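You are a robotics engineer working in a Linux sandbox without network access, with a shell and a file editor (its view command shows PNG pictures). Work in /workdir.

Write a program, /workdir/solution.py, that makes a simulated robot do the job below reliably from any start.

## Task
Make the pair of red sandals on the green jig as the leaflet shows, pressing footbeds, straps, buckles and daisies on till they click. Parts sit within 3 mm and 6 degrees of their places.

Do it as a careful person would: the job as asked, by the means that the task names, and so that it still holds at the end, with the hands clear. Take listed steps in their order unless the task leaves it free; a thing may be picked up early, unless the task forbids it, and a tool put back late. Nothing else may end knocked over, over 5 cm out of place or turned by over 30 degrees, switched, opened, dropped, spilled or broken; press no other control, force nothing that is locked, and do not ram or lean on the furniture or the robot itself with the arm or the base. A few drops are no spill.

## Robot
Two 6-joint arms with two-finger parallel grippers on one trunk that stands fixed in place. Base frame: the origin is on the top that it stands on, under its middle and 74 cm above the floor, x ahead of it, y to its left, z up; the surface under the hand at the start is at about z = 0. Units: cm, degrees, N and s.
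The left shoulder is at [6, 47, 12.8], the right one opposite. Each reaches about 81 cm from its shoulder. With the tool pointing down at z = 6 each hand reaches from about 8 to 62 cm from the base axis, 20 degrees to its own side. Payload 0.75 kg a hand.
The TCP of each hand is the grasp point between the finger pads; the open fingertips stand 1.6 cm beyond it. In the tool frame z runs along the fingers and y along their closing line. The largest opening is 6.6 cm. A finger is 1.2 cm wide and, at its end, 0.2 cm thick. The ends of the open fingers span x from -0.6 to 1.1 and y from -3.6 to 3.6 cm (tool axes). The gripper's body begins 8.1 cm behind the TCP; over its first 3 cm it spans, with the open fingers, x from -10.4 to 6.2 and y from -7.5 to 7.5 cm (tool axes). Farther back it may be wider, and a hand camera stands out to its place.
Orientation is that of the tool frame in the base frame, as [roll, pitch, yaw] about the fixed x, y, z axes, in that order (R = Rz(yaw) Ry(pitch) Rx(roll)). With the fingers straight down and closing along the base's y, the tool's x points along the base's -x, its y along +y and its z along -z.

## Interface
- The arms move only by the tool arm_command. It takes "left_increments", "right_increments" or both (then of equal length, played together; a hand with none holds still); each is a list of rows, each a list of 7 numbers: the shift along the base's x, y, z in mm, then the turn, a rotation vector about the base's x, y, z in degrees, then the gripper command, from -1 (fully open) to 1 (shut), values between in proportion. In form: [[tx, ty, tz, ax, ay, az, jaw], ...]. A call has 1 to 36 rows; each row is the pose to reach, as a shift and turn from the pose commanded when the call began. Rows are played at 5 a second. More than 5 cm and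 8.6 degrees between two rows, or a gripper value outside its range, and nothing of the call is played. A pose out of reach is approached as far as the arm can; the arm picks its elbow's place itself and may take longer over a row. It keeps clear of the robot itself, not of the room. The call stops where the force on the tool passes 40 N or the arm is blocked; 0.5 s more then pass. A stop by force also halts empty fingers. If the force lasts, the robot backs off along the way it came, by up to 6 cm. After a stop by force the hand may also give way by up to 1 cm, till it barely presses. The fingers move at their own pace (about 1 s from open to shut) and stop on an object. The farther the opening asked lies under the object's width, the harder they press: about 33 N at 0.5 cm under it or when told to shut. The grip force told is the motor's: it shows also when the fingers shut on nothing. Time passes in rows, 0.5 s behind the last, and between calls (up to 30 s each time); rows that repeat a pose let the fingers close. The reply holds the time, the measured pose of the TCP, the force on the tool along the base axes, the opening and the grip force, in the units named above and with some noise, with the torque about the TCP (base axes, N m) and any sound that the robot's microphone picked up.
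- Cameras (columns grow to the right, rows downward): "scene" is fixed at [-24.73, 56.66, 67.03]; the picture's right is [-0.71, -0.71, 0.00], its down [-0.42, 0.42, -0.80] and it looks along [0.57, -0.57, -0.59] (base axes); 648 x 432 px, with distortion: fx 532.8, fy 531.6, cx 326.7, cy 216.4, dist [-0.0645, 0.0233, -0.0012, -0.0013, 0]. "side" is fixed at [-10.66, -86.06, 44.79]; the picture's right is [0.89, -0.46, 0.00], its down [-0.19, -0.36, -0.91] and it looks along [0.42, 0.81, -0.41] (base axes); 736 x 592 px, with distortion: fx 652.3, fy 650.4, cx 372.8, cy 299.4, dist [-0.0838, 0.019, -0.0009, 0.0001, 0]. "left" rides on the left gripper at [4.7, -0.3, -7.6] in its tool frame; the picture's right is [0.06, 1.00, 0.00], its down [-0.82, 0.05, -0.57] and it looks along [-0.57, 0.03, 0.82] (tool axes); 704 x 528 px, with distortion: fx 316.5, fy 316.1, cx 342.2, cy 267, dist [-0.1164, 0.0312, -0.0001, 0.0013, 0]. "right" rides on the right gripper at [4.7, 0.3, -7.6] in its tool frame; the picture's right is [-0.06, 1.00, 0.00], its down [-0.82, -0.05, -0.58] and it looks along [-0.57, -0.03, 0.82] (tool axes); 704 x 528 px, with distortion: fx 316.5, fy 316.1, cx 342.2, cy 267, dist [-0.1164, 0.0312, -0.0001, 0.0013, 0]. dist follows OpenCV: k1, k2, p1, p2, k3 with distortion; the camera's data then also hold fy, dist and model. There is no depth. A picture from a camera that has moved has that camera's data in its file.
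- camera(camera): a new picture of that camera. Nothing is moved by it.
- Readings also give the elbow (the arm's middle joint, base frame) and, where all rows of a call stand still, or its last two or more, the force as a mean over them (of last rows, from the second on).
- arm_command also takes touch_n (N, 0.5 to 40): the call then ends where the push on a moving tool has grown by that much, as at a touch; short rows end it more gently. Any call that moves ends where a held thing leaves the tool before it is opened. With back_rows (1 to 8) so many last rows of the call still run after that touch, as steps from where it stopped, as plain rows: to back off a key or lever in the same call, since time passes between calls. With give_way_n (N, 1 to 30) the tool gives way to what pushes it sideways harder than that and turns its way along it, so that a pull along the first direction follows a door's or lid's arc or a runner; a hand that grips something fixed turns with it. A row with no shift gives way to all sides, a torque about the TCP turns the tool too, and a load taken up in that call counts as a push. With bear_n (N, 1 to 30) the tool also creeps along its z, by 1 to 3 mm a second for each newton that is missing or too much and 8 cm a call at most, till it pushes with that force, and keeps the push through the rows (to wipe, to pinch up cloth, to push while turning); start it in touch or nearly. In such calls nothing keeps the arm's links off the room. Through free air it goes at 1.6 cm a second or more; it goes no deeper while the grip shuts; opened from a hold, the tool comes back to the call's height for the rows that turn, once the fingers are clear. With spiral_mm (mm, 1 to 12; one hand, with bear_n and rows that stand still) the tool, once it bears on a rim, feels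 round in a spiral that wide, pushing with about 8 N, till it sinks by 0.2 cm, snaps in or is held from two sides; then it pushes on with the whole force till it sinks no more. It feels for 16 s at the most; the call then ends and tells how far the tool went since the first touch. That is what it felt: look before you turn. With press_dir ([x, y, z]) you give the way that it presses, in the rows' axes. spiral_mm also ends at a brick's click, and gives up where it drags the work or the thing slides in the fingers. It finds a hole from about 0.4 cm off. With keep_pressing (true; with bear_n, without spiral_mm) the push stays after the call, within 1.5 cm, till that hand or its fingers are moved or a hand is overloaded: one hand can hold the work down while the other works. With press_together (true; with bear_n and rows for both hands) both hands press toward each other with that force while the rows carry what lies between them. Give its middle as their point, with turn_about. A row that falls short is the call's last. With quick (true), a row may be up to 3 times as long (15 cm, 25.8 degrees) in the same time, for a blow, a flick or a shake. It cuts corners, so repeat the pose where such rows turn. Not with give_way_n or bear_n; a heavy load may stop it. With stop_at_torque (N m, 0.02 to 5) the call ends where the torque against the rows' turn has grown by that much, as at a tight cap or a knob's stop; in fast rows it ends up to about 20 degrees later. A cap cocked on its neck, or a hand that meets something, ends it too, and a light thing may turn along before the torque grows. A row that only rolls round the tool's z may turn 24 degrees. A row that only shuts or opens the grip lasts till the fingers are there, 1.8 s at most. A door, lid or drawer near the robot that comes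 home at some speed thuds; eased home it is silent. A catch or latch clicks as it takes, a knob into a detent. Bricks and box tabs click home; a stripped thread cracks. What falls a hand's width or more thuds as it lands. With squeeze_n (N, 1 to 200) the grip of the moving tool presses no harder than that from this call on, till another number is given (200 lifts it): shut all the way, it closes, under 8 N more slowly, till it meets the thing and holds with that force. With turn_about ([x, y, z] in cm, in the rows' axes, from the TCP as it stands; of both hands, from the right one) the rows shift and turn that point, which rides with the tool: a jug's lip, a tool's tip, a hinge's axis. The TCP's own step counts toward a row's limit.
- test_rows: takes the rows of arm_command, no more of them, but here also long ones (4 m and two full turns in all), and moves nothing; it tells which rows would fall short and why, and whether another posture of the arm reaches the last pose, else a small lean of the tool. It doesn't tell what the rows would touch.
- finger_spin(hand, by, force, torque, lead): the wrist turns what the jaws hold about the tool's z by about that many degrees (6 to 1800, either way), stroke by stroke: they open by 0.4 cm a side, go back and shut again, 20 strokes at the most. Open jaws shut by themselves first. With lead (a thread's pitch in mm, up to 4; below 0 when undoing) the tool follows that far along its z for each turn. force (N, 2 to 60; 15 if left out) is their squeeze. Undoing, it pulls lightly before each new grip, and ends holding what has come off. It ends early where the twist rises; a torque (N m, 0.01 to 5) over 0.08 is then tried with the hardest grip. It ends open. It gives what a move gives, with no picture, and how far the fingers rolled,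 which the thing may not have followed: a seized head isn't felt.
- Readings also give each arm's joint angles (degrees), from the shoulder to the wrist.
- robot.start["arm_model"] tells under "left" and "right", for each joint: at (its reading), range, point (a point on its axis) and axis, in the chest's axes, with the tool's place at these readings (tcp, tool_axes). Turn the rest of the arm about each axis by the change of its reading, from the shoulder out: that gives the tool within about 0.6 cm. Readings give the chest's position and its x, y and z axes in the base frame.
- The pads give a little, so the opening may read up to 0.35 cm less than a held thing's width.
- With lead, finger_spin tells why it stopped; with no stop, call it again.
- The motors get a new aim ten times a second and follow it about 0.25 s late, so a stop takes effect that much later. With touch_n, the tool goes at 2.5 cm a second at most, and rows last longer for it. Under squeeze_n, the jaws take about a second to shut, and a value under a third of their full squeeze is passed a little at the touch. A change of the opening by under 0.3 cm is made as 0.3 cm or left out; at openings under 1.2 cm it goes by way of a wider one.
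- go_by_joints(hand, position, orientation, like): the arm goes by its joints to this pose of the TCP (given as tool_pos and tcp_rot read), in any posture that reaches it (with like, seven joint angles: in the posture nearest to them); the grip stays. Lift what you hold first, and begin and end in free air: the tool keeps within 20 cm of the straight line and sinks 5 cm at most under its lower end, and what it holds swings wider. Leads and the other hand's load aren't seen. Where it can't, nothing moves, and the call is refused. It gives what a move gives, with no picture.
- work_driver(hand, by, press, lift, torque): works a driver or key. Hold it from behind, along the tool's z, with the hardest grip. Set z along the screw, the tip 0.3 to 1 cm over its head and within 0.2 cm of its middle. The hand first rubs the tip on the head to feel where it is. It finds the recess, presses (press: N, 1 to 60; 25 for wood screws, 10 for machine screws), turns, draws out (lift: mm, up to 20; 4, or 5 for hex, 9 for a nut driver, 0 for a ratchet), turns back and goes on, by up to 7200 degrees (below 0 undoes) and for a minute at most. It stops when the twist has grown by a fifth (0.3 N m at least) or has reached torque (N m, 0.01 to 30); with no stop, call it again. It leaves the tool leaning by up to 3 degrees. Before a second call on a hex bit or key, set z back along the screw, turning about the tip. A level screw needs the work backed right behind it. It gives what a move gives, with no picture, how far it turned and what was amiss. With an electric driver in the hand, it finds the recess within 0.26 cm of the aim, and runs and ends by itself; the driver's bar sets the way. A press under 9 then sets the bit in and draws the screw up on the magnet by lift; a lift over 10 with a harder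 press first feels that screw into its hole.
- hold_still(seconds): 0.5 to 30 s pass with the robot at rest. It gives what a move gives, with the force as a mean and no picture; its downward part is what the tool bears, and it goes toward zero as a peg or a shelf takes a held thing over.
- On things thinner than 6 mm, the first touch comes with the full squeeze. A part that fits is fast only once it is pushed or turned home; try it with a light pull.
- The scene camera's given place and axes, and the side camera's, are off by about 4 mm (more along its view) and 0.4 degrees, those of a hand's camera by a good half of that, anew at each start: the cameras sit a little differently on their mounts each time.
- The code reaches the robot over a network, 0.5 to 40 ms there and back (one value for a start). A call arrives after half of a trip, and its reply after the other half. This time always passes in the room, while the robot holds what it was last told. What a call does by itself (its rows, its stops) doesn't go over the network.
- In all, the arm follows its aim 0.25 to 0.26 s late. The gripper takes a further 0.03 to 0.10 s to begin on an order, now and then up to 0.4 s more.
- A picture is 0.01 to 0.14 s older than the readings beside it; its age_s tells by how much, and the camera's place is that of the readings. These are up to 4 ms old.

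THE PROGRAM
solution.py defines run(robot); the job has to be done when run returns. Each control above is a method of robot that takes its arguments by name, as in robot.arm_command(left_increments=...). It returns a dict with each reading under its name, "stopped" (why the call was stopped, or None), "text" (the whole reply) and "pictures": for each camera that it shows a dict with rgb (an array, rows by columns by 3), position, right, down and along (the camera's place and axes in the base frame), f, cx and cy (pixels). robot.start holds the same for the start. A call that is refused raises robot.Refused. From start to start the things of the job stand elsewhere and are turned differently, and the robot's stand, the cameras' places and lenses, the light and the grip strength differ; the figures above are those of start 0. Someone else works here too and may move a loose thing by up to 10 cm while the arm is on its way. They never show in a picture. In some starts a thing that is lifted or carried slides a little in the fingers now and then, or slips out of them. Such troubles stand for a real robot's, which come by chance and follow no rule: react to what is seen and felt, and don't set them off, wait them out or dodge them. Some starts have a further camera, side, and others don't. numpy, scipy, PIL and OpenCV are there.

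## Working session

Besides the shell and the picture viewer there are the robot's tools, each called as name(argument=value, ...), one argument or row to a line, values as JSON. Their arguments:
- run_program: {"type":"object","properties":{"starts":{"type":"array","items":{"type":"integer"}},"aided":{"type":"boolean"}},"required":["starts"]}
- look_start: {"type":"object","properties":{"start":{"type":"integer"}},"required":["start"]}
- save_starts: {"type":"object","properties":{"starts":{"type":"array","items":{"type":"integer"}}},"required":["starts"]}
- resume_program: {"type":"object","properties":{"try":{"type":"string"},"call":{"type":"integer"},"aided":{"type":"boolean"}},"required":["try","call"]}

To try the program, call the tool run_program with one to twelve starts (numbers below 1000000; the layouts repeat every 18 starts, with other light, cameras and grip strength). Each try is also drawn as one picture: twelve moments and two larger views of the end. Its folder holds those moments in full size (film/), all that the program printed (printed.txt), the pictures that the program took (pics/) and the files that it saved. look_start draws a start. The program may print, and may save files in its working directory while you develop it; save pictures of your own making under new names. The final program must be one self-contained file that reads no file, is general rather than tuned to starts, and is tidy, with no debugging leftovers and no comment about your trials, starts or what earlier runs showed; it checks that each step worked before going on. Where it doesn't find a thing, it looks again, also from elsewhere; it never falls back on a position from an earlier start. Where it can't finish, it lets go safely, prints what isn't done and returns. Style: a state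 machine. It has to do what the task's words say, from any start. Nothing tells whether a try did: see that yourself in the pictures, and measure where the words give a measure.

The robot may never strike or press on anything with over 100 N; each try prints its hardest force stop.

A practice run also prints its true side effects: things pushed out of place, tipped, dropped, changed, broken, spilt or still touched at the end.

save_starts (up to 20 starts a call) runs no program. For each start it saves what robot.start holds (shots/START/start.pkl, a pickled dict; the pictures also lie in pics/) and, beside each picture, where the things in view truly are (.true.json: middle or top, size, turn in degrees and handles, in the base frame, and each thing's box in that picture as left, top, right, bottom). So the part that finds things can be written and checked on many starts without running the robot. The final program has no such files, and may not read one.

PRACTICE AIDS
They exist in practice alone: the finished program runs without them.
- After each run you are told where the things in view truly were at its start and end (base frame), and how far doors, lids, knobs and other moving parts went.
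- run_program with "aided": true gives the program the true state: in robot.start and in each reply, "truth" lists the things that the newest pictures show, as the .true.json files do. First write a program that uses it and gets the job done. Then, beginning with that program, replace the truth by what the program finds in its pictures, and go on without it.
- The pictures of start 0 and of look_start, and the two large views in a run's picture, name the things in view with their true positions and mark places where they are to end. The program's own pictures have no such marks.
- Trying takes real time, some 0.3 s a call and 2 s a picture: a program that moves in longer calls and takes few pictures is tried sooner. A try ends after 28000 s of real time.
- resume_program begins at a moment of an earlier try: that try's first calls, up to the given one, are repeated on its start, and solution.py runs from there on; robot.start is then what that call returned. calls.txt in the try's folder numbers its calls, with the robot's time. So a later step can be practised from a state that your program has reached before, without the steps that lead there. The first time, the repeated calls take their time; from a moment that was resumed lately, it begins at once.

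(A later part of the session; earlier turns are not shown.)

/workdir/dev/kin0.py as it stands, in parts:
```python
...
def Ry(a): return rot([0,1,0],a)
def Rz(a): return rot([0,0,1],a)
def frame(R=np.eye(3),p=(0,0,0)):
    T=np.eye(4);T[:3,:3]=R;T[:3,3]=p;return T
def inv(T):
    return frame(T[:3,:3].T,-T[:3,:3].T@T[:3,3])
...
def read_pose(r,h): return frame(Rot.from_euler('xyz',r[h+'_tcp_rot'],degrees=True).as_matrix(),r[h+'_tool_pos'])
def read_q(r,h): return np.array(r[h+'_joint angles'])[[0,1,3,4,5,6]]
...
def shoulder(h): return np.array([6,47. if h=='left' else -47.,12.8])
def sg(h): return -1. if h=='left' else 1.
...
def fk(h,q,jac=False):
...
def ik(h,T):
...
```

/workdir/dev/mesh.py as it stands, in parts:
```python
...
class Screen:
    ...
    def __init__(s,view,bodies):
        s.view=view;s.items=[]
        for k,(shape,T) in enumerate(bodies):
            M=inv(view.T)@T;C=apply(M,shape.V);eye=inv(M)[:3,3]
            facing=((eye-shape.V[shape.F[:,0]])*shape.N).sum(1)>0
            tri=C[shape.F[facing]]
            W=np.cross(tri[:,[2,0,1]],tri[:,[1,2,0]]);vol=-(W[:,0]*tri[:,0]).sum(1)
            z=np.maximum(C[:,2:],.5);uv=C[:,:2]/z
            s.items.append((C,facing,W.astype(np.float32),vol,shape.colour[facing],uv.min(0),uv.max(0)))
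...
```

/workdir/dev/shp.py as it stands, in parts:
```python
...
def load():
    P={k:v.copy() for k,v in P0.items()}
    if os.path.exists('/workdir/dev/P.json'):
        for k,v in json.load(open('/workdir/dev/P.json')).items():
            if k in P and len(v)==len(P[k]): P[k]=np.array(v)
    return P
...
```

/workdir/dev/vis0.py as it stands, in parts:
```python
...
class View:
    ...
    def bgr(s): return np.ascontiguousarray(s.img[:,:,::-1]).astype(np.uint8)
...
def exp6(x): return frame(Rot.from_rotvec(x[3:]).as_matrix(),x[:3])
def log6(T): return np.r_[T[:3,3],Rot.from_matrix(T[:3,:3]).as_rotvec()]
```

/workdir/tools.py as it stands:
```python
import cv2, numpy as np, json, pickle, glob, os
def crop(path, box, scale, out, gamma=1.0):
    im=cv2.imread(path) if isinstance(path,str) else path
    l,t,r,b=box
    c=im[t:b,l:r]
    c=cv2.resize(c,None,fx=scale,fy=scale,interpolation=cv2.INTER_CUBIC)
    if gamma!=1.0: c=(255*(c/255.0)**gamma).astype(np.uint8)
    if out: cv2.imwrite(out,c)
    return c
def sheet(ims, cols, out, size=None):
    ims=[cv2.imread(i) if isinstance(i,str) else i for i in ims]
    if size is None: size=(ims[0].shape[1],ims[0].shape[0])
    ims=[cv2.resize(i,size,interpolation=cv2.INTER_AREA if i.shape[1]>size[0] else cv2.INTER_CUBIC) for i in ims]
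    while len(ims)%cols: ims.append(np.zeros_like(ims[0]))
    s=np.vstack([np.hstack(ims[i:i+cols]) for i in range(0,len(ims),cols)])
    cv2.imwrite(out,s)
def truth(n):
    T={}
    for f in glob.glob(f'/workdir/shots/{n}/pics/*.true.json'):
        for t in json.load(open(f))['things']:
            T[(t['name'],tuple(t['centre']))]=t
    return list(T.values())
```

```bash
cd /workdir; cat dev/shp.py dev/ba.py dev/j2.py
```

```text
from mesh import *
import json,os
def px(u,v): return [(u-960)*.025-12+5.5,11.5-v*.025-.325]
P0=dict(
 sole=np.array([px(*p) for p in [(1221,780),(1285,757),(1317,680),(1322,570),(1327,480),(1343,370),(1347,270),(1320,160),(1245,114),(1160,152),(1107,240),(1096,340),(1106,450),(1116,560),(1124,680),(1155,755)]]).ravel(),
 jig=np.array([2.0,5.5,.325]), pins=np.array([px(*p) for p in[(1290,777),(1365,367),(1341,148),(1102,187),(1077,367),(1155,777)]]).ravel(), pin=np.array([.28,.3,.1]),
 out=np.array([1.0,0.,0.,0.,-5.2,0.,3.6,.4]),
 fb=np.array([.1,.6,1.7,1.5,1.35,1.3,1.3,1.35,0.]),
 notch=np.array([.75,-7.75, -5.3,-3.8,2.05,-2.05, -1.3,1.1,2.2,-2.4, 3.0,4.8,2.65,-2.75]),
 heel=np.array([2.4,1.0, 2.4,-.0,1.7,-1.55,.9,-1.95,-2.05, .15,3.1,.1, .65,.65,.15,.3]),
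 instep=np.array([2.55,1.3, 2.5,2.3,2.1,3.5,1.2,4.25,4.45, .15,.12, .3,.07,.15, -.4,.65,4.85,.25]),
 toe=np.array([3.05,1.2, 3.0,1.9,2.6,2.8,1.4,3.35,3.5, .15,.12, .3,.07,.15, -.15,.65,3.85,.25]),
 buckle=np.array([1.2,.95,.45,.8,.12]), daisy=np.array([1.0,.68,.7,.42,.9]))
def load():
    P={k:v.copy() for k,v in P0.items()}
    if os.path.exists('/workdir/dev/P.json'):
        for k,v in json.load(open('/workdir/dev/P.json')).items():
            if k in P and len(v)==len(P[k]): P[k]=np.array(v)
    return P
def store(P): json.dump({k:[round(float(x),4) for x in v] for k,v in P.items()},open('/workdir/dev/P.json','w'))
def sole(P,n=64): return closed_curve(P['sole'].reshape(-1,2),n)
def jig(P,like=None):
    h,dx,dy=P['jig'];o=sole(P)+[-dx,dy];r,hc,rt=P['pin']
    S=[(*loft([lift(rounded(11.5,10.75,.1,2),z) for z in(0,h)]),GREEN)]
    for c in P['pins'].reshape(-1,2)+[-dx,dy]:
        for m in(1,-1): S.append((*turned(c*[m,1],[(r,h-.1),(r,h+hc),(rt,2.5)],8),STEEL))
    return Shape(S,[(lift(o,h),MINT),(lift((o*[-1,1])[::-1],h),MINT)],like)
def board(P=None,like=None): return Shape([(*loft([lift(rounded(12.5,14,.02,2),z) for z in(0,.8)]),BROWN)],(),like)
def outsole(P,like=None):
    h,i0,i1,x1,y1,x2,y2,r=P['out'];o=sole(P);n=normals2(o)
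    S=[(*loft([lift(o-i0*n,0),lift(o-i1*n,h)],None if like else ear_clip(o)),CREAM)]
    for c in((x1,y1),(x2,y2)): S.append((*turned(c,[(r,h-.1),(r,1.4),(r-.08,1.5)]),CREAM))
    return Shape(S,(),like)
def footbed(P,like=None):
    ins,floor=P['fb'][:2];o=sole(P,256);n=normals2(o);o=o-ins*n;N=P['notch']
    top=CubicSpline([-8.3,-5.5,-2.5,1,4.5,8.3],P['fb'][2:8])
    i0=o[:,1].argmin();o=np.roll(o,-i0,0);i1=o[:,1].argmax()
    right,left=o[:i1+1],np.vstack([o[i1:],o[:1]])[::-1]
    def side(c,ys): return np.c_[np.interp(ys,c[:,1],c[:,0]),ys]
    def arc(c,y0,y1,k):
        d=np.r_[0,np.cumsum(np.linalg.norm(np.diff(c,axis=0),axis=1))];t=np.linspace(*np.interp([y0,y1],c[:,1],d),k)
        return np.c_[np.interp(t,d,c[:,0]),np.interp(t,d,c[:,1])]
    halves=[]
    for c,col in((right,2),(left,3)):
        near=c[:25];y0=np.interp(N[0],np.abs(near[:,0]),near[:,1]);pts=[[np.sign(N[col+2])*N[0],N[1]]];
        for k,cnt in zip((2,6,10),(7,3,3)):
            pts+=list(arc(c,y0,N[k],cnt))+[[N[k+col],N[k]],[N[k+col],N[k+1]]];y0=N[k+1]
        pts+=list(arc(c,y0,c[-1,1],9));halves.append(np.array(pts))
    poly=np.vstack([halves[0],halves[1][-2::-1]]);low=o[::4]
    return Shape([(*loft([lift(low-P['fb'][8]*normals2(low),0),lift(low,floor)],None if like else ear_clip(low)),TAN),(*loft([lift(poly,floor),lift(poly,top(poly[:,1]))],None if like else ear_clip(poly)),TAN)],(),like)
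def band(path,sections):
    """path (k,2) in a plane; sections (k,n,2): offsets along the path's normal and across the plane -> rings (u,v,across)"""
    t=np.gradient(path,axis=0);t/=np.linalg.norm(t,axis=1)[:,None];n=np.c_[t[:,1],-t[:,0]]
    return np.concatenate([path[:,None]+sections[...,:1]*n[:,None],sections[...,1:]],-1)
def bow(x,y0,ctrl,top,n=17):
    pts=np.vstack([[x,y0],np.reshape(ctrl,(-1,2)),[0,top]]);pts=np.vstack([pts,(pts*[-1,1])[-2::-1]])
    d=np.r_[0,np.cumsum(np.linalg.norm(np.diff(pts,axis=0),axis=1))];s=np.sign(top-y0)
    return CubicSpline(d,pts,bc_type=((1,[0,s]),(1,[0,-s])))(np.linspace(0,d[-1],n))
def arch(P,name,like=None):
    p=P[name];x,z0=p[:2];ht,r,tl,tt,tw,sx,br,bz,sr=p[9:];hw={'instep':1.1,'toe':.8}[name];H={'instep':5.3,'toe':4.3}[name]
    path=np.vstack([[x,0],[x,tl],bow(x,z0,p[2:8],p[8],21),[-x,tl],[-x,0]])
    sec=np.array([rounded(ht,hw,r,3)]*len(path));sec[[0,-1]]=rounded(ht,hw,r,3)*[(ht-tt)/ht,(hw-tw)/hw]
    R=band(path,sec)[...,[0,2,1]]
    return Shape([(*loft(R),RED),(*turned((sx,0),[(br,p[8]-.05),(br,bz)],14),RED),(*turned((sx,0),[(sr,bz-.1),(sr,H-.12),(sr-.1,H)],10),STEEL)],(),like)
def heel(P,like=None):
    p=P['heel'];x,y0=p[:2];ht,zb,r,wl,wb,tw,tl=p[9:]
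    path=np.vstack([bow(x,y0,p[2:8],p[8],21)[::-1],[x,2.2]]);path=np.vstack([[-x,2.2],path])
    sec=np.array([rounded(ht,(4.6-zb)/2,r,3)+[0,(4.6+zb)/2]]*len(path))
    S=[(*loft(band(path,sec)[:,::-1]),RED)]
    for c,h in(((x,2.2-wl),(ht,wl)),((-x,2.2-wl),(ht,wl)),((0,p[8]),(wb,ht))):
        o=rounded(*h,.03,2);k=np.array([1-tw/h[0],.5]) if h[0]>h[1] else np.array([.5,1-tw/h[1]])
        S.append((*loft([lift(o*k+c,0),lift(o+c,tl),lift(o+c,zb+.3)]),RED))
    return Shape(S,(),like)
def buckle(P,like=None):
    hx,hy,r,h,b=P['buckle']
    return Shape([(*loft([lift(rounded(hx-i,hy-i,r-i,4),z) for i,z in((b,0),(0,b),(0,h-b),(b,h))]),STEEL)],(),like)
def daisy(P,like=None):
    R,r,h,rc,H=P['daisy'];a=np.radians((np.arange(8)[:,None]*45+[-22.5,-12,-5,5,12]).ravel());rr=np.tile([r,R-.13,R-.01,R-.01,R-.13],8)
    o=np.c_[rr*np.cos(a),rr*np.sin(a)]
    return Shape([(*loft([lift(o,0),lift(o,h)],None if like else ear_clip(o)),WHITE),(*turned((0,0),[(rc,h-.05),(rc,h+.05),(rc*.6,H-.04),(.05,H)]),YELLOW)],(),like)
MAKE=dict(jig=jig,board=board,outsole=outsole,footbed=footbed,heel=heel,instep=lambda P,like=None:arch(P,'instep',like),toe=lambda P,like=None:arch(P,'toe',like),buckle=buckle,daisy=daisy)
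if __name__=='__main__':
    P=load()
    for k,f in MAKE.items():
        s=f(P);T=s.V[s.F];print(k,len(s.F),'vol',((np.cross(T[:,0],T[:,1])*T[:,2]).sum()/6).round(2),s.V.min(0).round(2),s.V.max(0).round(2))
from shp import *
from tools import *
import scipy.sparse as sp, scipy.sparse.linalg as spl
def dark_mask(v):
    g=cv2.GaussianBlur(v.img,(0,0),1.5)
    m=member(BLACK,g)>.5
    m=cv2.morphologyEx(m.astype(np.uint8),cv2.MORPH_OPEN,np.ones((5,5)))
    return m
def set_free(v,fingers):
    v.free=cv2.erode((v.valid&~fingers).astype(np.uint8),np.ones((7,7)))
def finger_mask(views):
    A=np.array([cv2.GaussianBlur(v.img,(0,0),1).mean(2) for v in views[:40]])
    m=np.percentile(A,85,axis=0)<75;m[:190]=False
    m=cv2.morphologyEx(m.astype(np.uint8),cv2.MORPH_OPEN,np.ones((5,5)))
    return cv2.dilate(m,np.ones((5,5)))>0
DEP=dict(jig=['sole','jig','pins','pin'],outsole=['sole','out'],footbed=['sole','fb','notch'],heel=['heel'],instep=['instep'],toe=['toe'],buckle=['buckle'],daisy=['daisy'],board=[])
class Body:
    def __init__(s,kind,T,mirror=False,dof=(0,1,5),use=True): s.kind=kind;s.T=T;s.T0=T.copy();s.mirror=mirror;s.dof=dof;s.use=use
def shapes(P,kinds):
    S={k:MAKE[k](P) for k in kinds};S.update({(k,1):v.mirrored() for k,v in list(S.items())});return S
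def measure(v,bodies,SH,L,step=4.):
    sh=[SH[(b.kind,1) if b.mirror else b.kind] for b in bodies];scr=Screen(v,[(s,b.T) for s,b in zip(sh,bodies)]);out=[]
    for k,b in enumerate(bodies):
        if not b.use: continue
        S=search(v,edge_samples(scr,k,sh[k],step*(2.5 if b.kind=='board' else 1),creases=b.kind in('footbed','outsole') and L<=4),L);S['k']=k;out.append(S)
    return out
def bundle(views,bodies,P,free,Ls,cam_sigma=(1.,.05),obj_sigma=(.03,.006),shape_sigma=.1,verbose=True):
    """free: {name:[indices]}; bodies: list, views have .bodies (indices) optionally"""
    par=[(k,i) for k,ix in free.items() for i in ix];kinds={b.kind for b in bodies}
    Pstart={k:v.copy() for k,v in P.items()}
    for L in Ls:
        SH=shapes(P,kinds);dV={}
        for kd in kinds:
            D=np.zeros((len(par),)+SH[kd].V.shape,np.float32)
            for j,(k,i) in enumerate(par):
                if k in DEP[kd]:
                    Q=dict(P);Q[k]=P[k].copy();Q[k][i]+=1e-3;D[j]=(MAKE[kd](Q,SH[kd]).V-SH[kd].V)/1e-3
            dV[kd]=D
        nv,nb,npar=len(views),len(bodies),len(par);n=6*nv+6*nb+npar
        rows=[];stat={}
        for iv,v in enumerate(views):
            for S in measure(v,bodies,SH,L):
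                b=bodies[S['k']];ok=S['w']>.15
                if not ok.any(): continue
                Po=S['P'][ok];M=inv(v.T)@b.T;C=apply(M,Po);nn=S['n'][ok]
                g=v.f/C[:,2:]*np.c_[nn,-(nn*C[:,:2]).sum(1)/C[:,2]];go=g@M[:3,:3]
                e,t=S['e'][ok],S['t'][ok];D=dV[b.kind];gm=go*[-1,1,1] if b.mirror else go
                Js=((D[:,e[:,0]]*(1-t)+D[:,e[:,1]]*t)*gm).sum(-1).T
                J=np.c_[-g,-np.cross(C,g),go,np.cross(Po,go),Js]
                cols=np.r_[6*iv+np.arange(6),6*nv+6*S['k']+np.arange(6),6*(nv+nb)+np.arange(npar)]
                rows.append((J,cols,S['off'][ok],S['w'][ok]*np.where(S['kind'][ok]==CREASE,.5,1)));stat.setdefault(b.kind,[]).append(S['off'][ok])
        x=np.zeros(n);H0=np.zeros(n);r0=np.zeros(n)
        for iv,v in enumerate(views): H0[6*iv:6*iv+6]=np.repeat(cam_sigma,3)**-2.;r0[6*iv:6*iv+6]=log6(inv(v.T)@getattr(v,'prior',v.T0))
        for k,b in enumerate(bodies):
            sg_=np.full(6,1e-5);sg_[list(b.dof)]=np.repeat(getattr(b,'sigma',obj_sigma),3)[list(b.dof)]
            H0[6*nv+6*k:6*nv+6*k+6]=sg_**-2.;r0[6*nv+6*k:6*nv+6*k+6]=log6(inv(b.T)@b.T0)
        H0[6*(nv+nb):]=shape_sigma**-2.;r0[6*(nv+nb):]=[Pstart[k][i]-P[k][i] for k,i in par]
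        for it,c in enumerate((L/1.5,L/3,L/5,L/5)):
            H=np.diag(H0);g=H0*r0;c=max(c,.5)
            for J,cols,r,w in rows:
                e=r-J@x[cols];W=w/(1+(e/c)**2)/(c*2)**2
                H[np.ix_(cols,cols)]+=(J.T*W)@J;g[cols]+=J.T@(W*r)
            x=np.linalg.solve(H,g)
        for iv,v in enumerate(views): v.T=v.T@exp6(x[6*iv:6*iv+6]);v.H=H[6*iv:6*iv+6,6*iv:6*iv+6]
        for k,b in enumerate(bodies): b.T=b.T@exp6(x[6*nv+6*k:6*nv+6*k+6])
        for j,(k,i) in enumerate(par): P[k][i]+=x[6*(nv+nb)+j]
        if verbose: print(L,{k:(len(np.concatenate(v)),round(float(np.median(np.abs(np.concatenate(v)))),2),round(float(np.median(np.concatenate(v))),2)) for k,v in stat.items()},flush=True)
def overlay(v,bodies,P,L=3,box=None,scale=1,gamma=1.):
    SH=shapes(P,{b.kind for b in bodies});box=box or(0,0,v.w,v.h);im=crop(v.bgr(),box,scale,None,gamma)
    for S in measure(v,bodies,SH,L): draw(v,im,S,scale,np.array(box[:2]))
    return im
from ba import *
np.set_printoptions(precision=3,suppress=True,linewidth=200)
P=load();allv=[]
for run in('005_start4','005_start8'):
    d=pickle.load(open(f'/workdir/runs/{run}/data.pkl','rb'))
    V=[View(p['pic']) for p in d['pics']];fm=finger_mask(V)
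    for v,p in zip(V,d['pics']): set_free(v,fm);v.rec=p;v.run=run;v.log=d['log']
    B=[Body('jig',frame(Rz(-90),[35.43,0,0]),dof=()),Body('board',frame(Rz(-90),[36,27.5,0]),dof=()),Body('outsole',frame(Rz(-90),[40.2,19,1.5]),use=False),Body('footbed',frame(Rz(-90),[40.2,28.7,1.5]),use=False)]
    bundle(V,B,P,{},(25,16,10))
    allv+=V
B[2].use=True
bundle(allv,B,P,{},(10,6))
bundle(allv,B,P,dict(sole=range(32),jig=range(3),pins=range(12),pin=range(3),out=range(8)),(5,4,3,2),shape_sigma=.2)
for k in('jig','pin','pins','out'): print(k,P[k])
o=sole(P);print(o.min(0),o.max(0),[log6(b.T) for b in B])
store(P)
sheet([overlay(allv[i],B,P) for i in(1,4,9,33,40,50)],3,'/workdir/tmp/a.png')
pickle.dump([dict(run=v.run,T=v.T,T0=v.T0,H=v.H,r=v.rec['r'],at=v.rec['at'],cmd=v.log[v.rec['at']]['cmd']) for v in allv],open('/workdir/tmp/cal005.pkl','wb'))
```

```bash
cd /workdir/dev; sed -i 's/vol=-(W\[:,0\]\*tri\[:,0\]).sum(1)/vol=(W[:,0]*tri[:,0]).sum(1)/' mesh.py; rm P.json; time python j2.py
```

```text
25 {'jig': (8414, 6.68, -3.2), 'board': (750, 6.25, -5.19)}
16 {'jig': (8881, 0.74, -0.56), 'board': (749, 0.89, -0.69)}
10 {'jig': (8914, 0.6, -0.45), 'board': (735, 0.81, -0.63)}
25 {'jig': (8360, 5.31, -2.79), 'board': (615, 5.02, 1.62)}
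16 {'jig': (8660, 0.68, -0.56), 'board': (717, 1.02, -0.57)}
10 {'jig': (8645, 0.52, -0.37), 'board': (707, 0.95, -0.68)}
10 {'jig': (17546, 0.51, -0.35), 'board': (1443, 0.88, -0.59), 'outsole': (3476, 1.38, 0.27)}
6 {'jig': (17549, 0.59, -0.42), 'board': (1430, 0.75, -0.55), 'outsole': (3461, 0.61, 0.38)}
5 {'jig': (17508, 0.53, -0.35), 'board': (1425, 0.74, -0.54), 'outsole': (3454, 0.59, 0.37)}
4 {'jig': (18972, 0.21, -0.02), 'board': (1431, 0.64, -0.56), 'outsole': (5395, 0.15, 0.0)}
3 {'jig': (19451, 0.2, -0.02), 'board': (1426, 0.52, -0.47), 'outsole': (5392, 0.15, 0.0)}
2 {'jig': (19662, 0.2, -0.02), 'board': (1410, 0.56, -0.5), 'outsole': (5204, 0.13, 0.01)}
jig [1.696 5.482 0.274]
pin [ 0.136  0.715 -0.105]
pins [ 1.608 -8.234  3.485  1.867  2.936  7.294 -2.941  6.304 -3.583  1.915 -1.682 -8.232]
out [ 0.91  -0.102 -0.084  0.066 -5.231  0.054  3.546  0.36 ]
[-3.167 -8.318] [3.131 8.37 ] [array([35.43 , -0.   ,  0.   ,  0.   ,  0.   , -1.571]), array([36.   , 27.5  ,  0.   , -0.   , -0.   , -1.571]), array([40.188, 19.026,  1.5  ,  0.   , -0.   , -1.567]), array([40.2  , 28.7  ,  1.5  ,  0.   ,  0.   , -1.571])]
real	0m9.503s
user	0m14.917s
sys	0m0.946s
```

View /workdir/tmp/a.png

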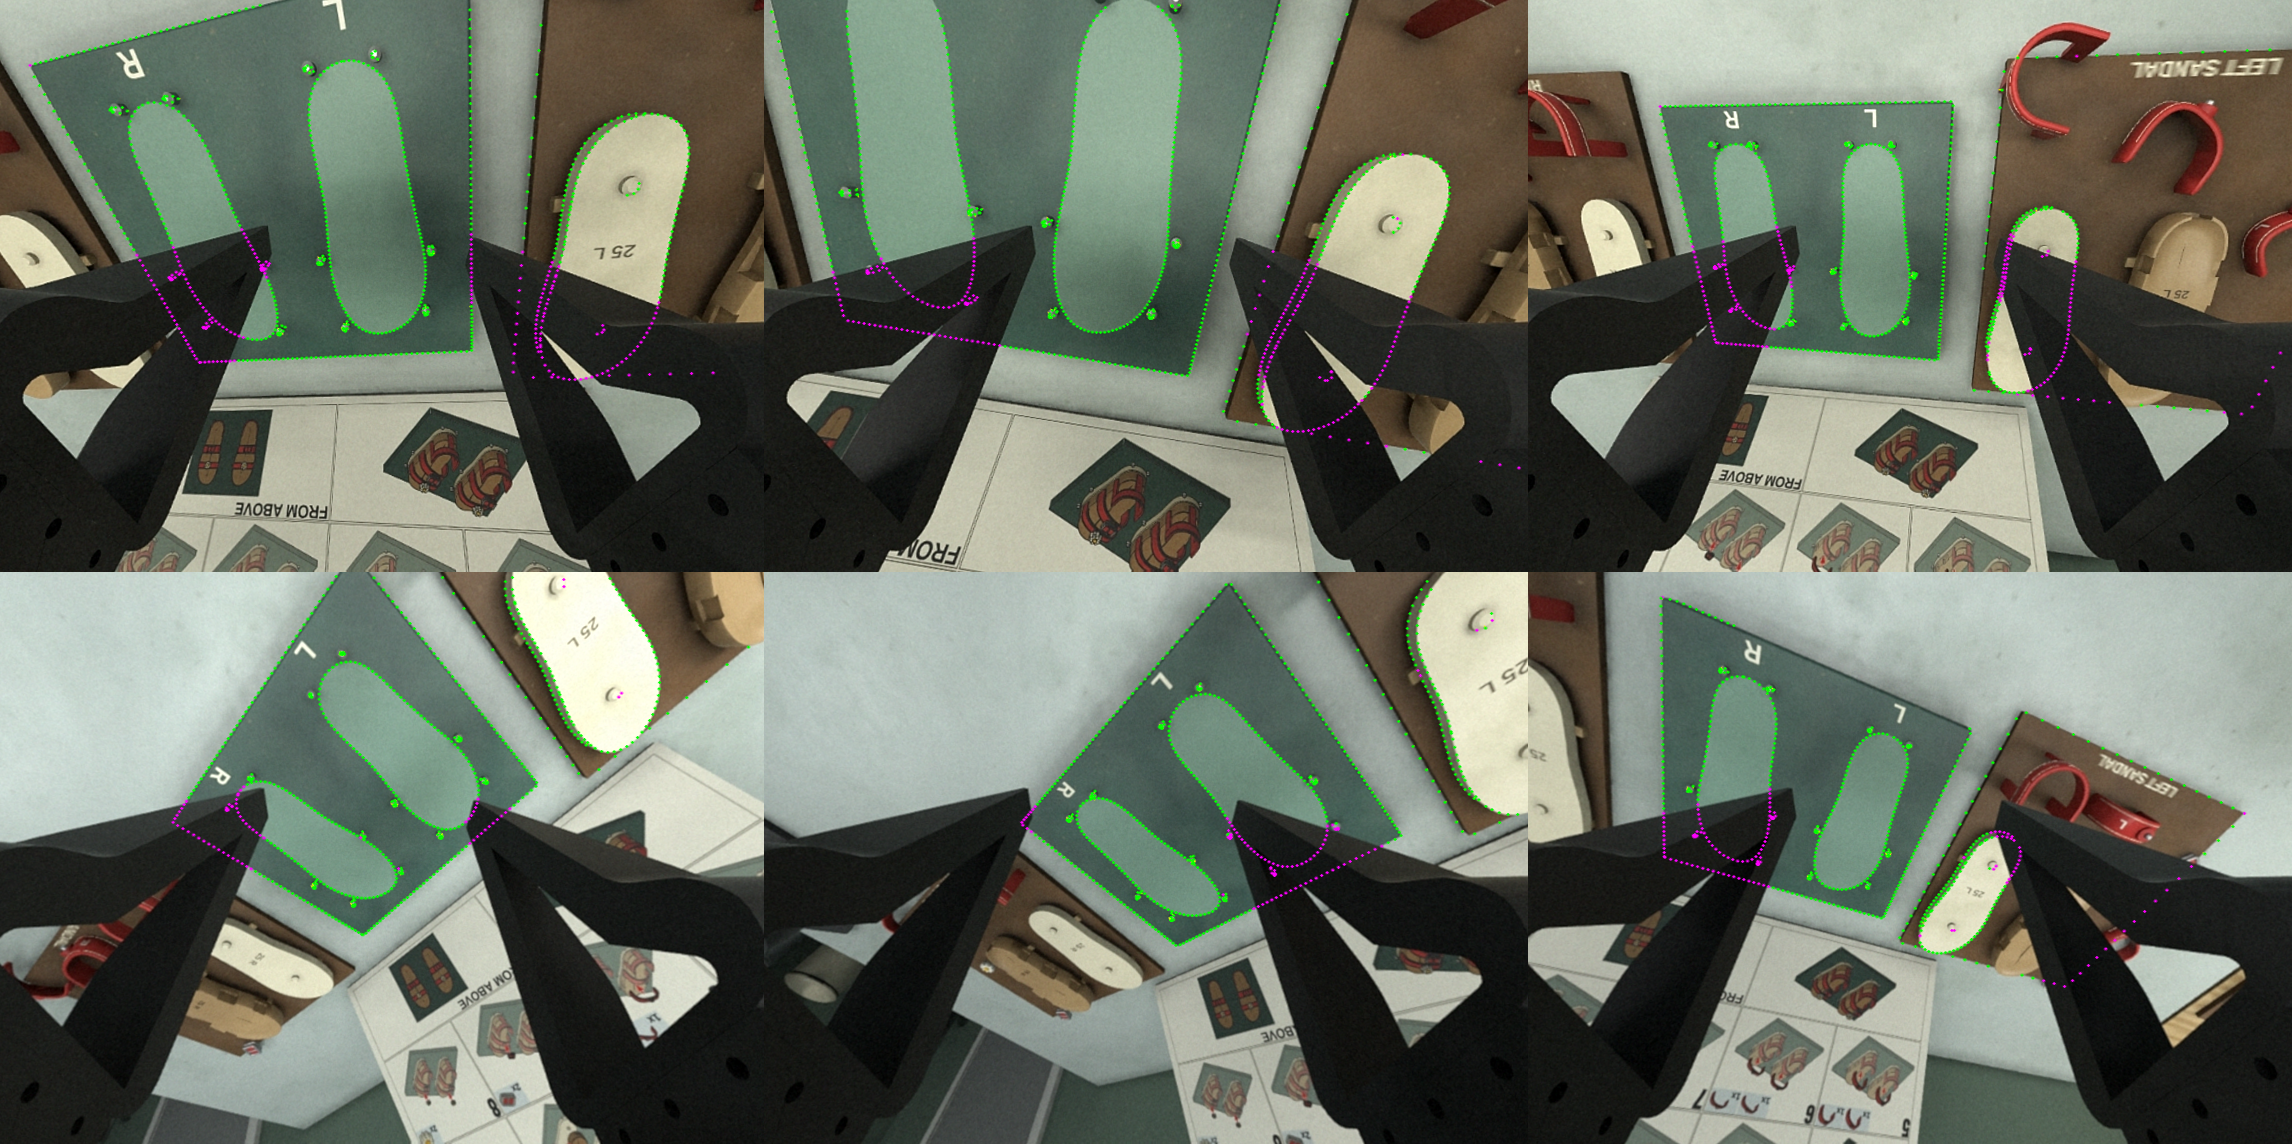

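```bash
cd /workdir/dev; cat > e1.py <<'EOF'
from vis0 import *
np.set_printoptions(precision=3,suppress=True,linewidth=200)
D=pickle.load(open('/workdir/tmp/cal005.pkl','rb'))
def grav(h,q):
    # gravity lever arms: returns joint torques for unit masses at elbow, wrist, tool
    T,J=fk(h,q,True);ax=J[3:].T
    s=sg(h);p0=shoulder(h);R=Rz(s*q[0])@Ry(q[1]);p1=p0+R@[6,0,30];p2=T[:3,3]-20*T[:3,2];p3=p2+T[:3,2]*8
    pts=[p0,p0,p1,p2,p2,p2];tau=np.zeros(6)
    for m,p,n in((1.0,p1,2),(.8,p2,3),(.9,p3,6)):
        for j in range(n): tau[j]+=m*np.dot(ax[j],np.cross(p-pts[j],[0,0,-9.8]))/100
    return tau
for run in('005_start4','005_start8'):
    d=[x for x in D if x['run']==run]
    Q=np.array([read_q(x['r'],'left') for x in d]);QC=np.array([ik('left',x['cmd']) for x in d])
    Tr=[read_pose(x['r'],'left') for x in d];Q=np.array([ik('left',T) for T in Tr])
    M=[inv(T)@x['T0'] for T,x in zip(Tr,d)];print(run,'mount',np.array([log6(inv(M[0])@m) for m in M]).std(0),log6(M[0]))
    TAU=np.array([grav('left',q) for q in Q])
    print('q range',Q.min(0),Q.max(0));print('tau range',TAU.min(0),TAU.max(0))
    dirn=np.sign(np.diff(np.vstack([Q[:1],Q]),axis=0))
    def res(x,feat):
        out=[]
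        for i,xx in enumerate(d):
            dq=x[:6].copy();k=12
            if 'g' in feat: dq+=x[k:k+6]*TAU[i];k+=6
            if 'b' in feat: dq+=x[k:k+6]*dirn[i];k+=6
            if 's' in feat: dq+=x[k:k+6]*np.tanh(TAU[i]/.05);k+=6
            if 'l' in feat: dq+=x[k:k+6]*(Q[i]-Q.mean(0))/57;k+=6
            B=np.eye(4)
            if 'B' in feat: B=exp6(x[k:k+6]*[1,1,1,.0175,.0175,.0175]);B=frame(p=shoulder('left'))@B@frame(p=-shoulder('left'));k+=6
            T=B@fk('left',Q[i]+dq)@M[i]@exp6(x[6:12]*[1,1,1,.0175,.0175,.0175])
            e=log6(inv(T)@xx['T']);out.append(e*[1,1,1,57.3,57.3,57.3])
        return np.array(out)
    for feat in('','g','b','s','l','B','gb','gB','gbB','gblB'):
        n=12+6*len(feat)
        r=least_squares(lambda x:np.r_[(res(x,feat)*[10,10,10,4,4,4]).ravel(),x*np.r_[[.3]*6,[2]*6,[.3]*(n-12)]],np.zeros(n))
        print(feat or '-', 'rms',res(r.x,feat).std(0));print('    ',r.x.round(2))
EOF
python e1.py
```

```text
005_start4 mount [0.039 0.038 0.021 0.001 0.001 0.001] [ 4.662 -0.304 -7.38  -0.49  -0.463  1.459]
q range [40.449  4.032 43.653 -9.388 60.817  7.168] [ 65.222  36.606 103.36   17.57  118.593 108.112]
tau range [ 0.     7.162  4.681 -0.212 -0.217 -0.   ] [ 0.    10.959  5.091  0.106  0.11   0.   ]
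- rms [0.141 0.073 0.064 0.113 0.179 0.099]
     [ 1.64 -0.41  0.36 -2.46 -1.33 -0.47  0.09 -0.4  -0.45 -0.01  0.17  0.14]
g rms [0.141 0.072 0.055 0.116 0.182 0.107]
     [ 1.63 -0.72  0.5  -2.44 -1.25 -0.48  0.08 -0.43 -0.41 -0.01  0.19  0.14  0.    0.03 -0.04  0.35  0.3   0.  ]
b rms [0.135 0.073 0.064 0.111 0.186 0.097]
     [ 1.64 -0.44  0.46 -2.45 -1.39 -0.47  0.08 -0.38 -0.46 -0.02  0.17  0.14  0.01 -0.02 -0.08 -0.01 -0.02 -0.03]
s rms [0.141 0.073 0.063 0.115 0.178 0.101]
     [ 1.64 -0.21  0.17 -2.45 -1.3  -0.47  0.09 -0.41 -0.43 -0.01  0.18  0.14 -0.   -0.21  0.17  0.02  0.02  0.  ]
l rms [0.107 0.056 0.072 0.124 0.192 0.092]
     [ 1.62 -0.55  0.35 -2.46 -1.19 -0.48  0.04 -0.46 -0.34 -0.01  0.19  0.15  0.79 -0.11 -0.44 -0.06 -0.38 -0.05]
B rms [0.035 0.036 0.027 0.073 0.071 0.055]
     [ 0.32  0.58 -0.72 -2.2  -0.94 -1.44  0.05 -0.22 -0.52  0.05  0.19  0.17 -0.86 -0.03 -0.19 -0.12 -0.47 -0.32]
gb rms [0.134 0.072 0.06  0.115 0.186 0.102]
     [ 1.63 -0.66  1.11 -2.43 -1.32 -0.48  0.07 -0.4  -0.43 -0.02  0.18  0.14  0.    0.02 -0.14  0.25  0.45 -0.    0.01 -0.04 -0.07 -0.   -0.01 -0.03]
gB rms [0.035 0.036 0.027 0.07  0.066 0.055]
     [ 0.32  0.67 -0.42 -2.22 -0.96 -1.44  0.05 -0.21 -0.54  0.05  0.19  0.17  0.   -0.01 -0.07 -0.08 -0.2  -0.   -0.88 -0.02 -0.2  -0.08 -0.44 -0.32]
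gbB rms [0.034 0.036 0.028 0.07  0.061 0.052]
     [ 0.32  0.66 -0.37 -2.21 -0.98 -1.45  0.05 -0.21 -0.53  0.05  0.19  0.17 -0.   -0.01 -0.07 -0.03 -0.21 -0.    0.01 -0.   -0.01  0.01 -0.   -0.03 -0.87 -0.03 -0.19 -0.09 -0.44 -0.32]
gblB rms [0.033 0.035 0.028 0.064 0.063 0.053]
     [ 0.32  0.84 -0.58 -2.22 -0.9  -1.44  0.05 -0.24 -0.51  0.04  0.18  0.16  0.   -0.06 -0.01 -0.01 -0.4   0.    0.   -0.   -0.01 -0.   -0.   -0.01  0.23  0.38 -0.01  0.09 -0.15 -0.02 -0.83 -0.08 -0.24
 -0.   -0.38 -0.32]
005_start8 mount [0.051 0.037 0.02  0.    0.001 0.001] [ 4.645 -0.307 -7.329 -0.489 -0.461  1.462]
q range [40.462  3.845 43.2   -9.298 60.932  7.325] [ 65.271  36.45  103.527  17.529 118.856 107.867]
tau range [ 0.     7.132  4.669 -0.212 -0.215 -0.   ] [ 0.    10.946  5.095  0.105  0.114  0.   ]
- rms [0.09  0.107 0.055 0.118 0.144 0.076]
     [-0.63 -1.01  1.09  2.25 -0.63  2.27  0.18 -0.08 -0.23 -0.02  0.   -0.08]
g rms [0.091 0.106 0.044 0.122 0.145 0.079]
     [-0.65 -1.34  1.57  2.26 -0.56  2.26  0.17 -0.1  -0.2  -0.02  0.01 -0.07 -0.    0.03 -0.11  0.06  0.24  0.  ]
b rms [0.089 0.1   0.055 0.115 0.145 0.08 ]
     [-0.65 -1.07  1.15  2.25 -0.63  2.26  0.15 -0.08 -0.21 -0.02  0.   -0.07  0.03  0.01 -0.04 -0.02 -0.02 -0.02]
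s rms [0.09  0.107 0.055 0.118 0.144 0.076]
     [-0.63 -0.51  0.54  2.25 -0.62  2.27  0.18 -0.08 -0.22 -0.02  0.01 -0.07  0.   -0.51  0.54  0.    0.01  0.  ]
l rms [0.058 0.056 0.06  0.121 0.168 0.083]
     [-0.67 -1.16  1.03  2.24 -0.43  2.26  0.13 -0.15 -0.09 -0.02  0.01 -0.07  0.97  0.   -0.35  0.1  -0.38 -0.01]
B rms [0.039 0.042 0.035 0.097 0.075 0.054]
     [-0.41  0.87 -0.05  2.53 -0.33  2.11  0.13  0.03 -0.3   0.05  0.05 -0.04 -0.3   0.36 -0.09 -0.75 -0.9   0.41]
gb rms [0.091 0.101 0.049 0.11  0.141 0.08 ]
     [-0.65 -1.29  1.83  2.25 -0.58  2.26  0.15 -0.09 -0.2  -0.04 -0.   -0.08 -0.    0.02 -0.14 -0.2   0.32  0.    0.03 -0.01 -0.04 -0.04 -0.01 -0.02]
gB rms [0.04  0.041 0.036 0.092 0.075 0.052]
     [-0.4   1.06  0.16  2.52 -0.36  2.11  0.13  0.04 -0.31  0.06  0.05 -0.04 -0.   -0.01 -0.05 -0.01 -0.01 -0.   -0.32  0.39 -0.06 -0.73 -0.87  0.4 ]
gbB rms [0.04  0.042 0.034 0.089 0.069 0.053]
     [-0.41  1.1  -0.06  2.51 -0.35  2.1   0.13  0.03 -0.3   0.06  0.04 -0.05  0.   -0.02 -0.02 -0.14 -0.11  0.    0.    0.02  0.01 -0.02 -0.01 -0.02 -0.33  0.39 -0.05 -0.69 -0.85  0.41]
gblB rms [0.038 0.042 0.034 0.082 0.072 0.05 ]
     [-0.41  1.05 -0.14  2.49 -0.26  2.12  0.13  0.01 -0.28  0.05  0.03 -0.05 -0.   -0.05  0.02 -0.49 -0.35 -0.   -0.01  0.02  0.01 -0.03 -0.01 -0.01  0.25  0.23 -0.02 -0.17 -0.19 -0.02 -0.28  0.33 -0.12
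 -0.61 -0.78  0.41]
```

```bash
cd /workdir/dev; cat > e2.py <<'EOF'
from vis0 import *
np.set_printoptions(precision=3,suppress=True,linewidth=200)
for n in list(range(10))+[32]:
    s=pickle.load(open(f'/workdir/shots/{n}/start.pkl','rb'))
    o=[]
    for h in('left','right'):
        v=View(s['pictures'][h]);M=inv(read_pose(s,h))@v.T0;o.append(log6(M))
    print(n,*o,s['chest position'],s['pictures']['left']['f'],s['pictures']['left']['cx'],s['pictures']['left']['position'])
from tools import *
ims=[]
for n in range(6):
    s=pickle.load(open(f'/workdir/shots/{n}/start.pkl','rb'));v=View(s['pictures']['left'])
    a=crop(v.bgr(),(220,210,300,290),3,None,.6);b=crop(v.bgr(),(440,220,520,300),3,None,.6);ims.append(np.vstack([a,b]))
sheet(ims,6,'/workdir/tmp/a.png')
EOF
python e2.py; cat ../tools.py
```

```text
0 [ 4.733 -0.204 -7.333 -0.489 -0.462  1.459] [ 4.728  0.235 -7.574 -0.468 -0.499  1.573] [-0.0, 0.02, 12.8] 316.5 342.2 [30.48  2.32 28.67]
1 [ 4.613 -0.316 -7.364 -0.491 -0.461  1.458] [ 4.724  0.325 -7.583 -0.47  -0.499  1.573] [0.01, 0.0, 12.8] 316.5 342.2 [26.68 16.11 35.38]
2 [ 4.607 -0.263 -7.335 -0.487 -0.464  1.462] [ 4.728  0.328 -7.616 -0.468 -0.499  1.576] [-0.0, -0.01, 12.81] 316.5 342.2 [29.59 23.77 33.04]
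3 [ 4.759 -0.352 -7.386 -0.49  -0.46   1.46 ] [ 4.694  0.288 -7.584 -0.468 -0.497  1.575] [0.01, -0.01, 12.79] 316.5 342.2 [32.26 18.89 28.92]
4 [ 4.678 -0.341 -7.379 -0.491 -0.464  1.459] [ 4.661  0.332 -7.582 -0.469 -0.499  1.575] [0.0, 0.01, 12.8] 316.5 342.2 [28.57 11.45 28.86]
5 [ 4.759 -0.359 -7.357 -0.492 -0.462  1.459] [ 4.641  0.298 -7.603 -0.47  -0.498  1.575] [-0.02, -0.01, 12.81] 316.5 342.2 [30.43 22.16 28.93]
6 [ 4.696 -0.231 -7.375 -0.491 -0.462  1.458] [ 4.742  0.26  -7.595 -0.469 -0.498  1.573] [-0.01, -0.0, 12.81] 316.5 342.2 [29.93  6.46 31.1 ]
7 [ 4.663 -0.217 -7.352 -0.49  -0.461  1.461] [ 4.728  0.272 -7.595 -0.467 -0.497  1.576] [-0.01, -0.01, 12.79] 316.5 342.2 [27.15 15.14 33.63]
8 [ 4.629 -0.312 -7.347 -0.489 -0.461  1.46 ] [ 4.731  0.295 -7.586 -0.47  -0.497  1.575] [0.02, -0.0, 12.79] 316.5 342.2 [32.4  18.98 28.92]
9 [ 4.649 -0.374 -7.347 -0.49  -0.462  1.457] [ 4.648  0.321 -7.586 -0.47  -0.498  1.571] [0.02, -0.01, 12.8] 316.5 342.2 [31.41 20.7  28.94]
32 [ 4.725 -0.367 -7.326 -0.489 -0.462  1.46 ] [ 4.634  0.282 -7.613 -0.468 -0.498  1.574] [0.01, 0.01, 12.81] 316.5 342.2 [27.86 13.08 28.98]
import cv2, numpy as np, json, pickle, glob, os
def crop(path, box, scale, out, gamma=1.0):
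    im=cv2.imread(path) if isinstance(path,str) else path
    l,t,r,b=box
    c=im[t:b,l:r]
    c=cv2.resize(c,None,fx=scale,fy=scale,interpolation=cv2.INTER_CUBIC)
    if gamma!=1.0: c=(255*(c/255.0)**gamma).astype(np.uint8)
    if out: cv2.imwrite(out,c)
    return c
def sheet(ims, cols, out, size=None):
    ims=[cv2.imread(i) if isinstance(i,str) else i for i in ims]
    if size is None: size=(ims[0].shape[1],ims[0].shape[0])
    ims=[cv2.resize(i,size,interpolation=cv2.INTER_AREA if i.shape[1]>size[0] else cv2.INTER_CUBIC) for i in ims]
    while len(ims)%cols: ims.append(np.zeros_like(ims[0]))
    s=np.vstack([np.hstack(ims[i:i+cols]) for i in range(0,len(ims),cols)])
    cv2.imwrite(out,s)
def truth(n):
    T={}
    for f in glob.glob(f'/workdir/shots/{n}/pics/*.true.json'):
        for t in json.load(open(f))['things']:
            T[(t['name'],tuple(t['centre']))]=t
    return list(T.values())
```

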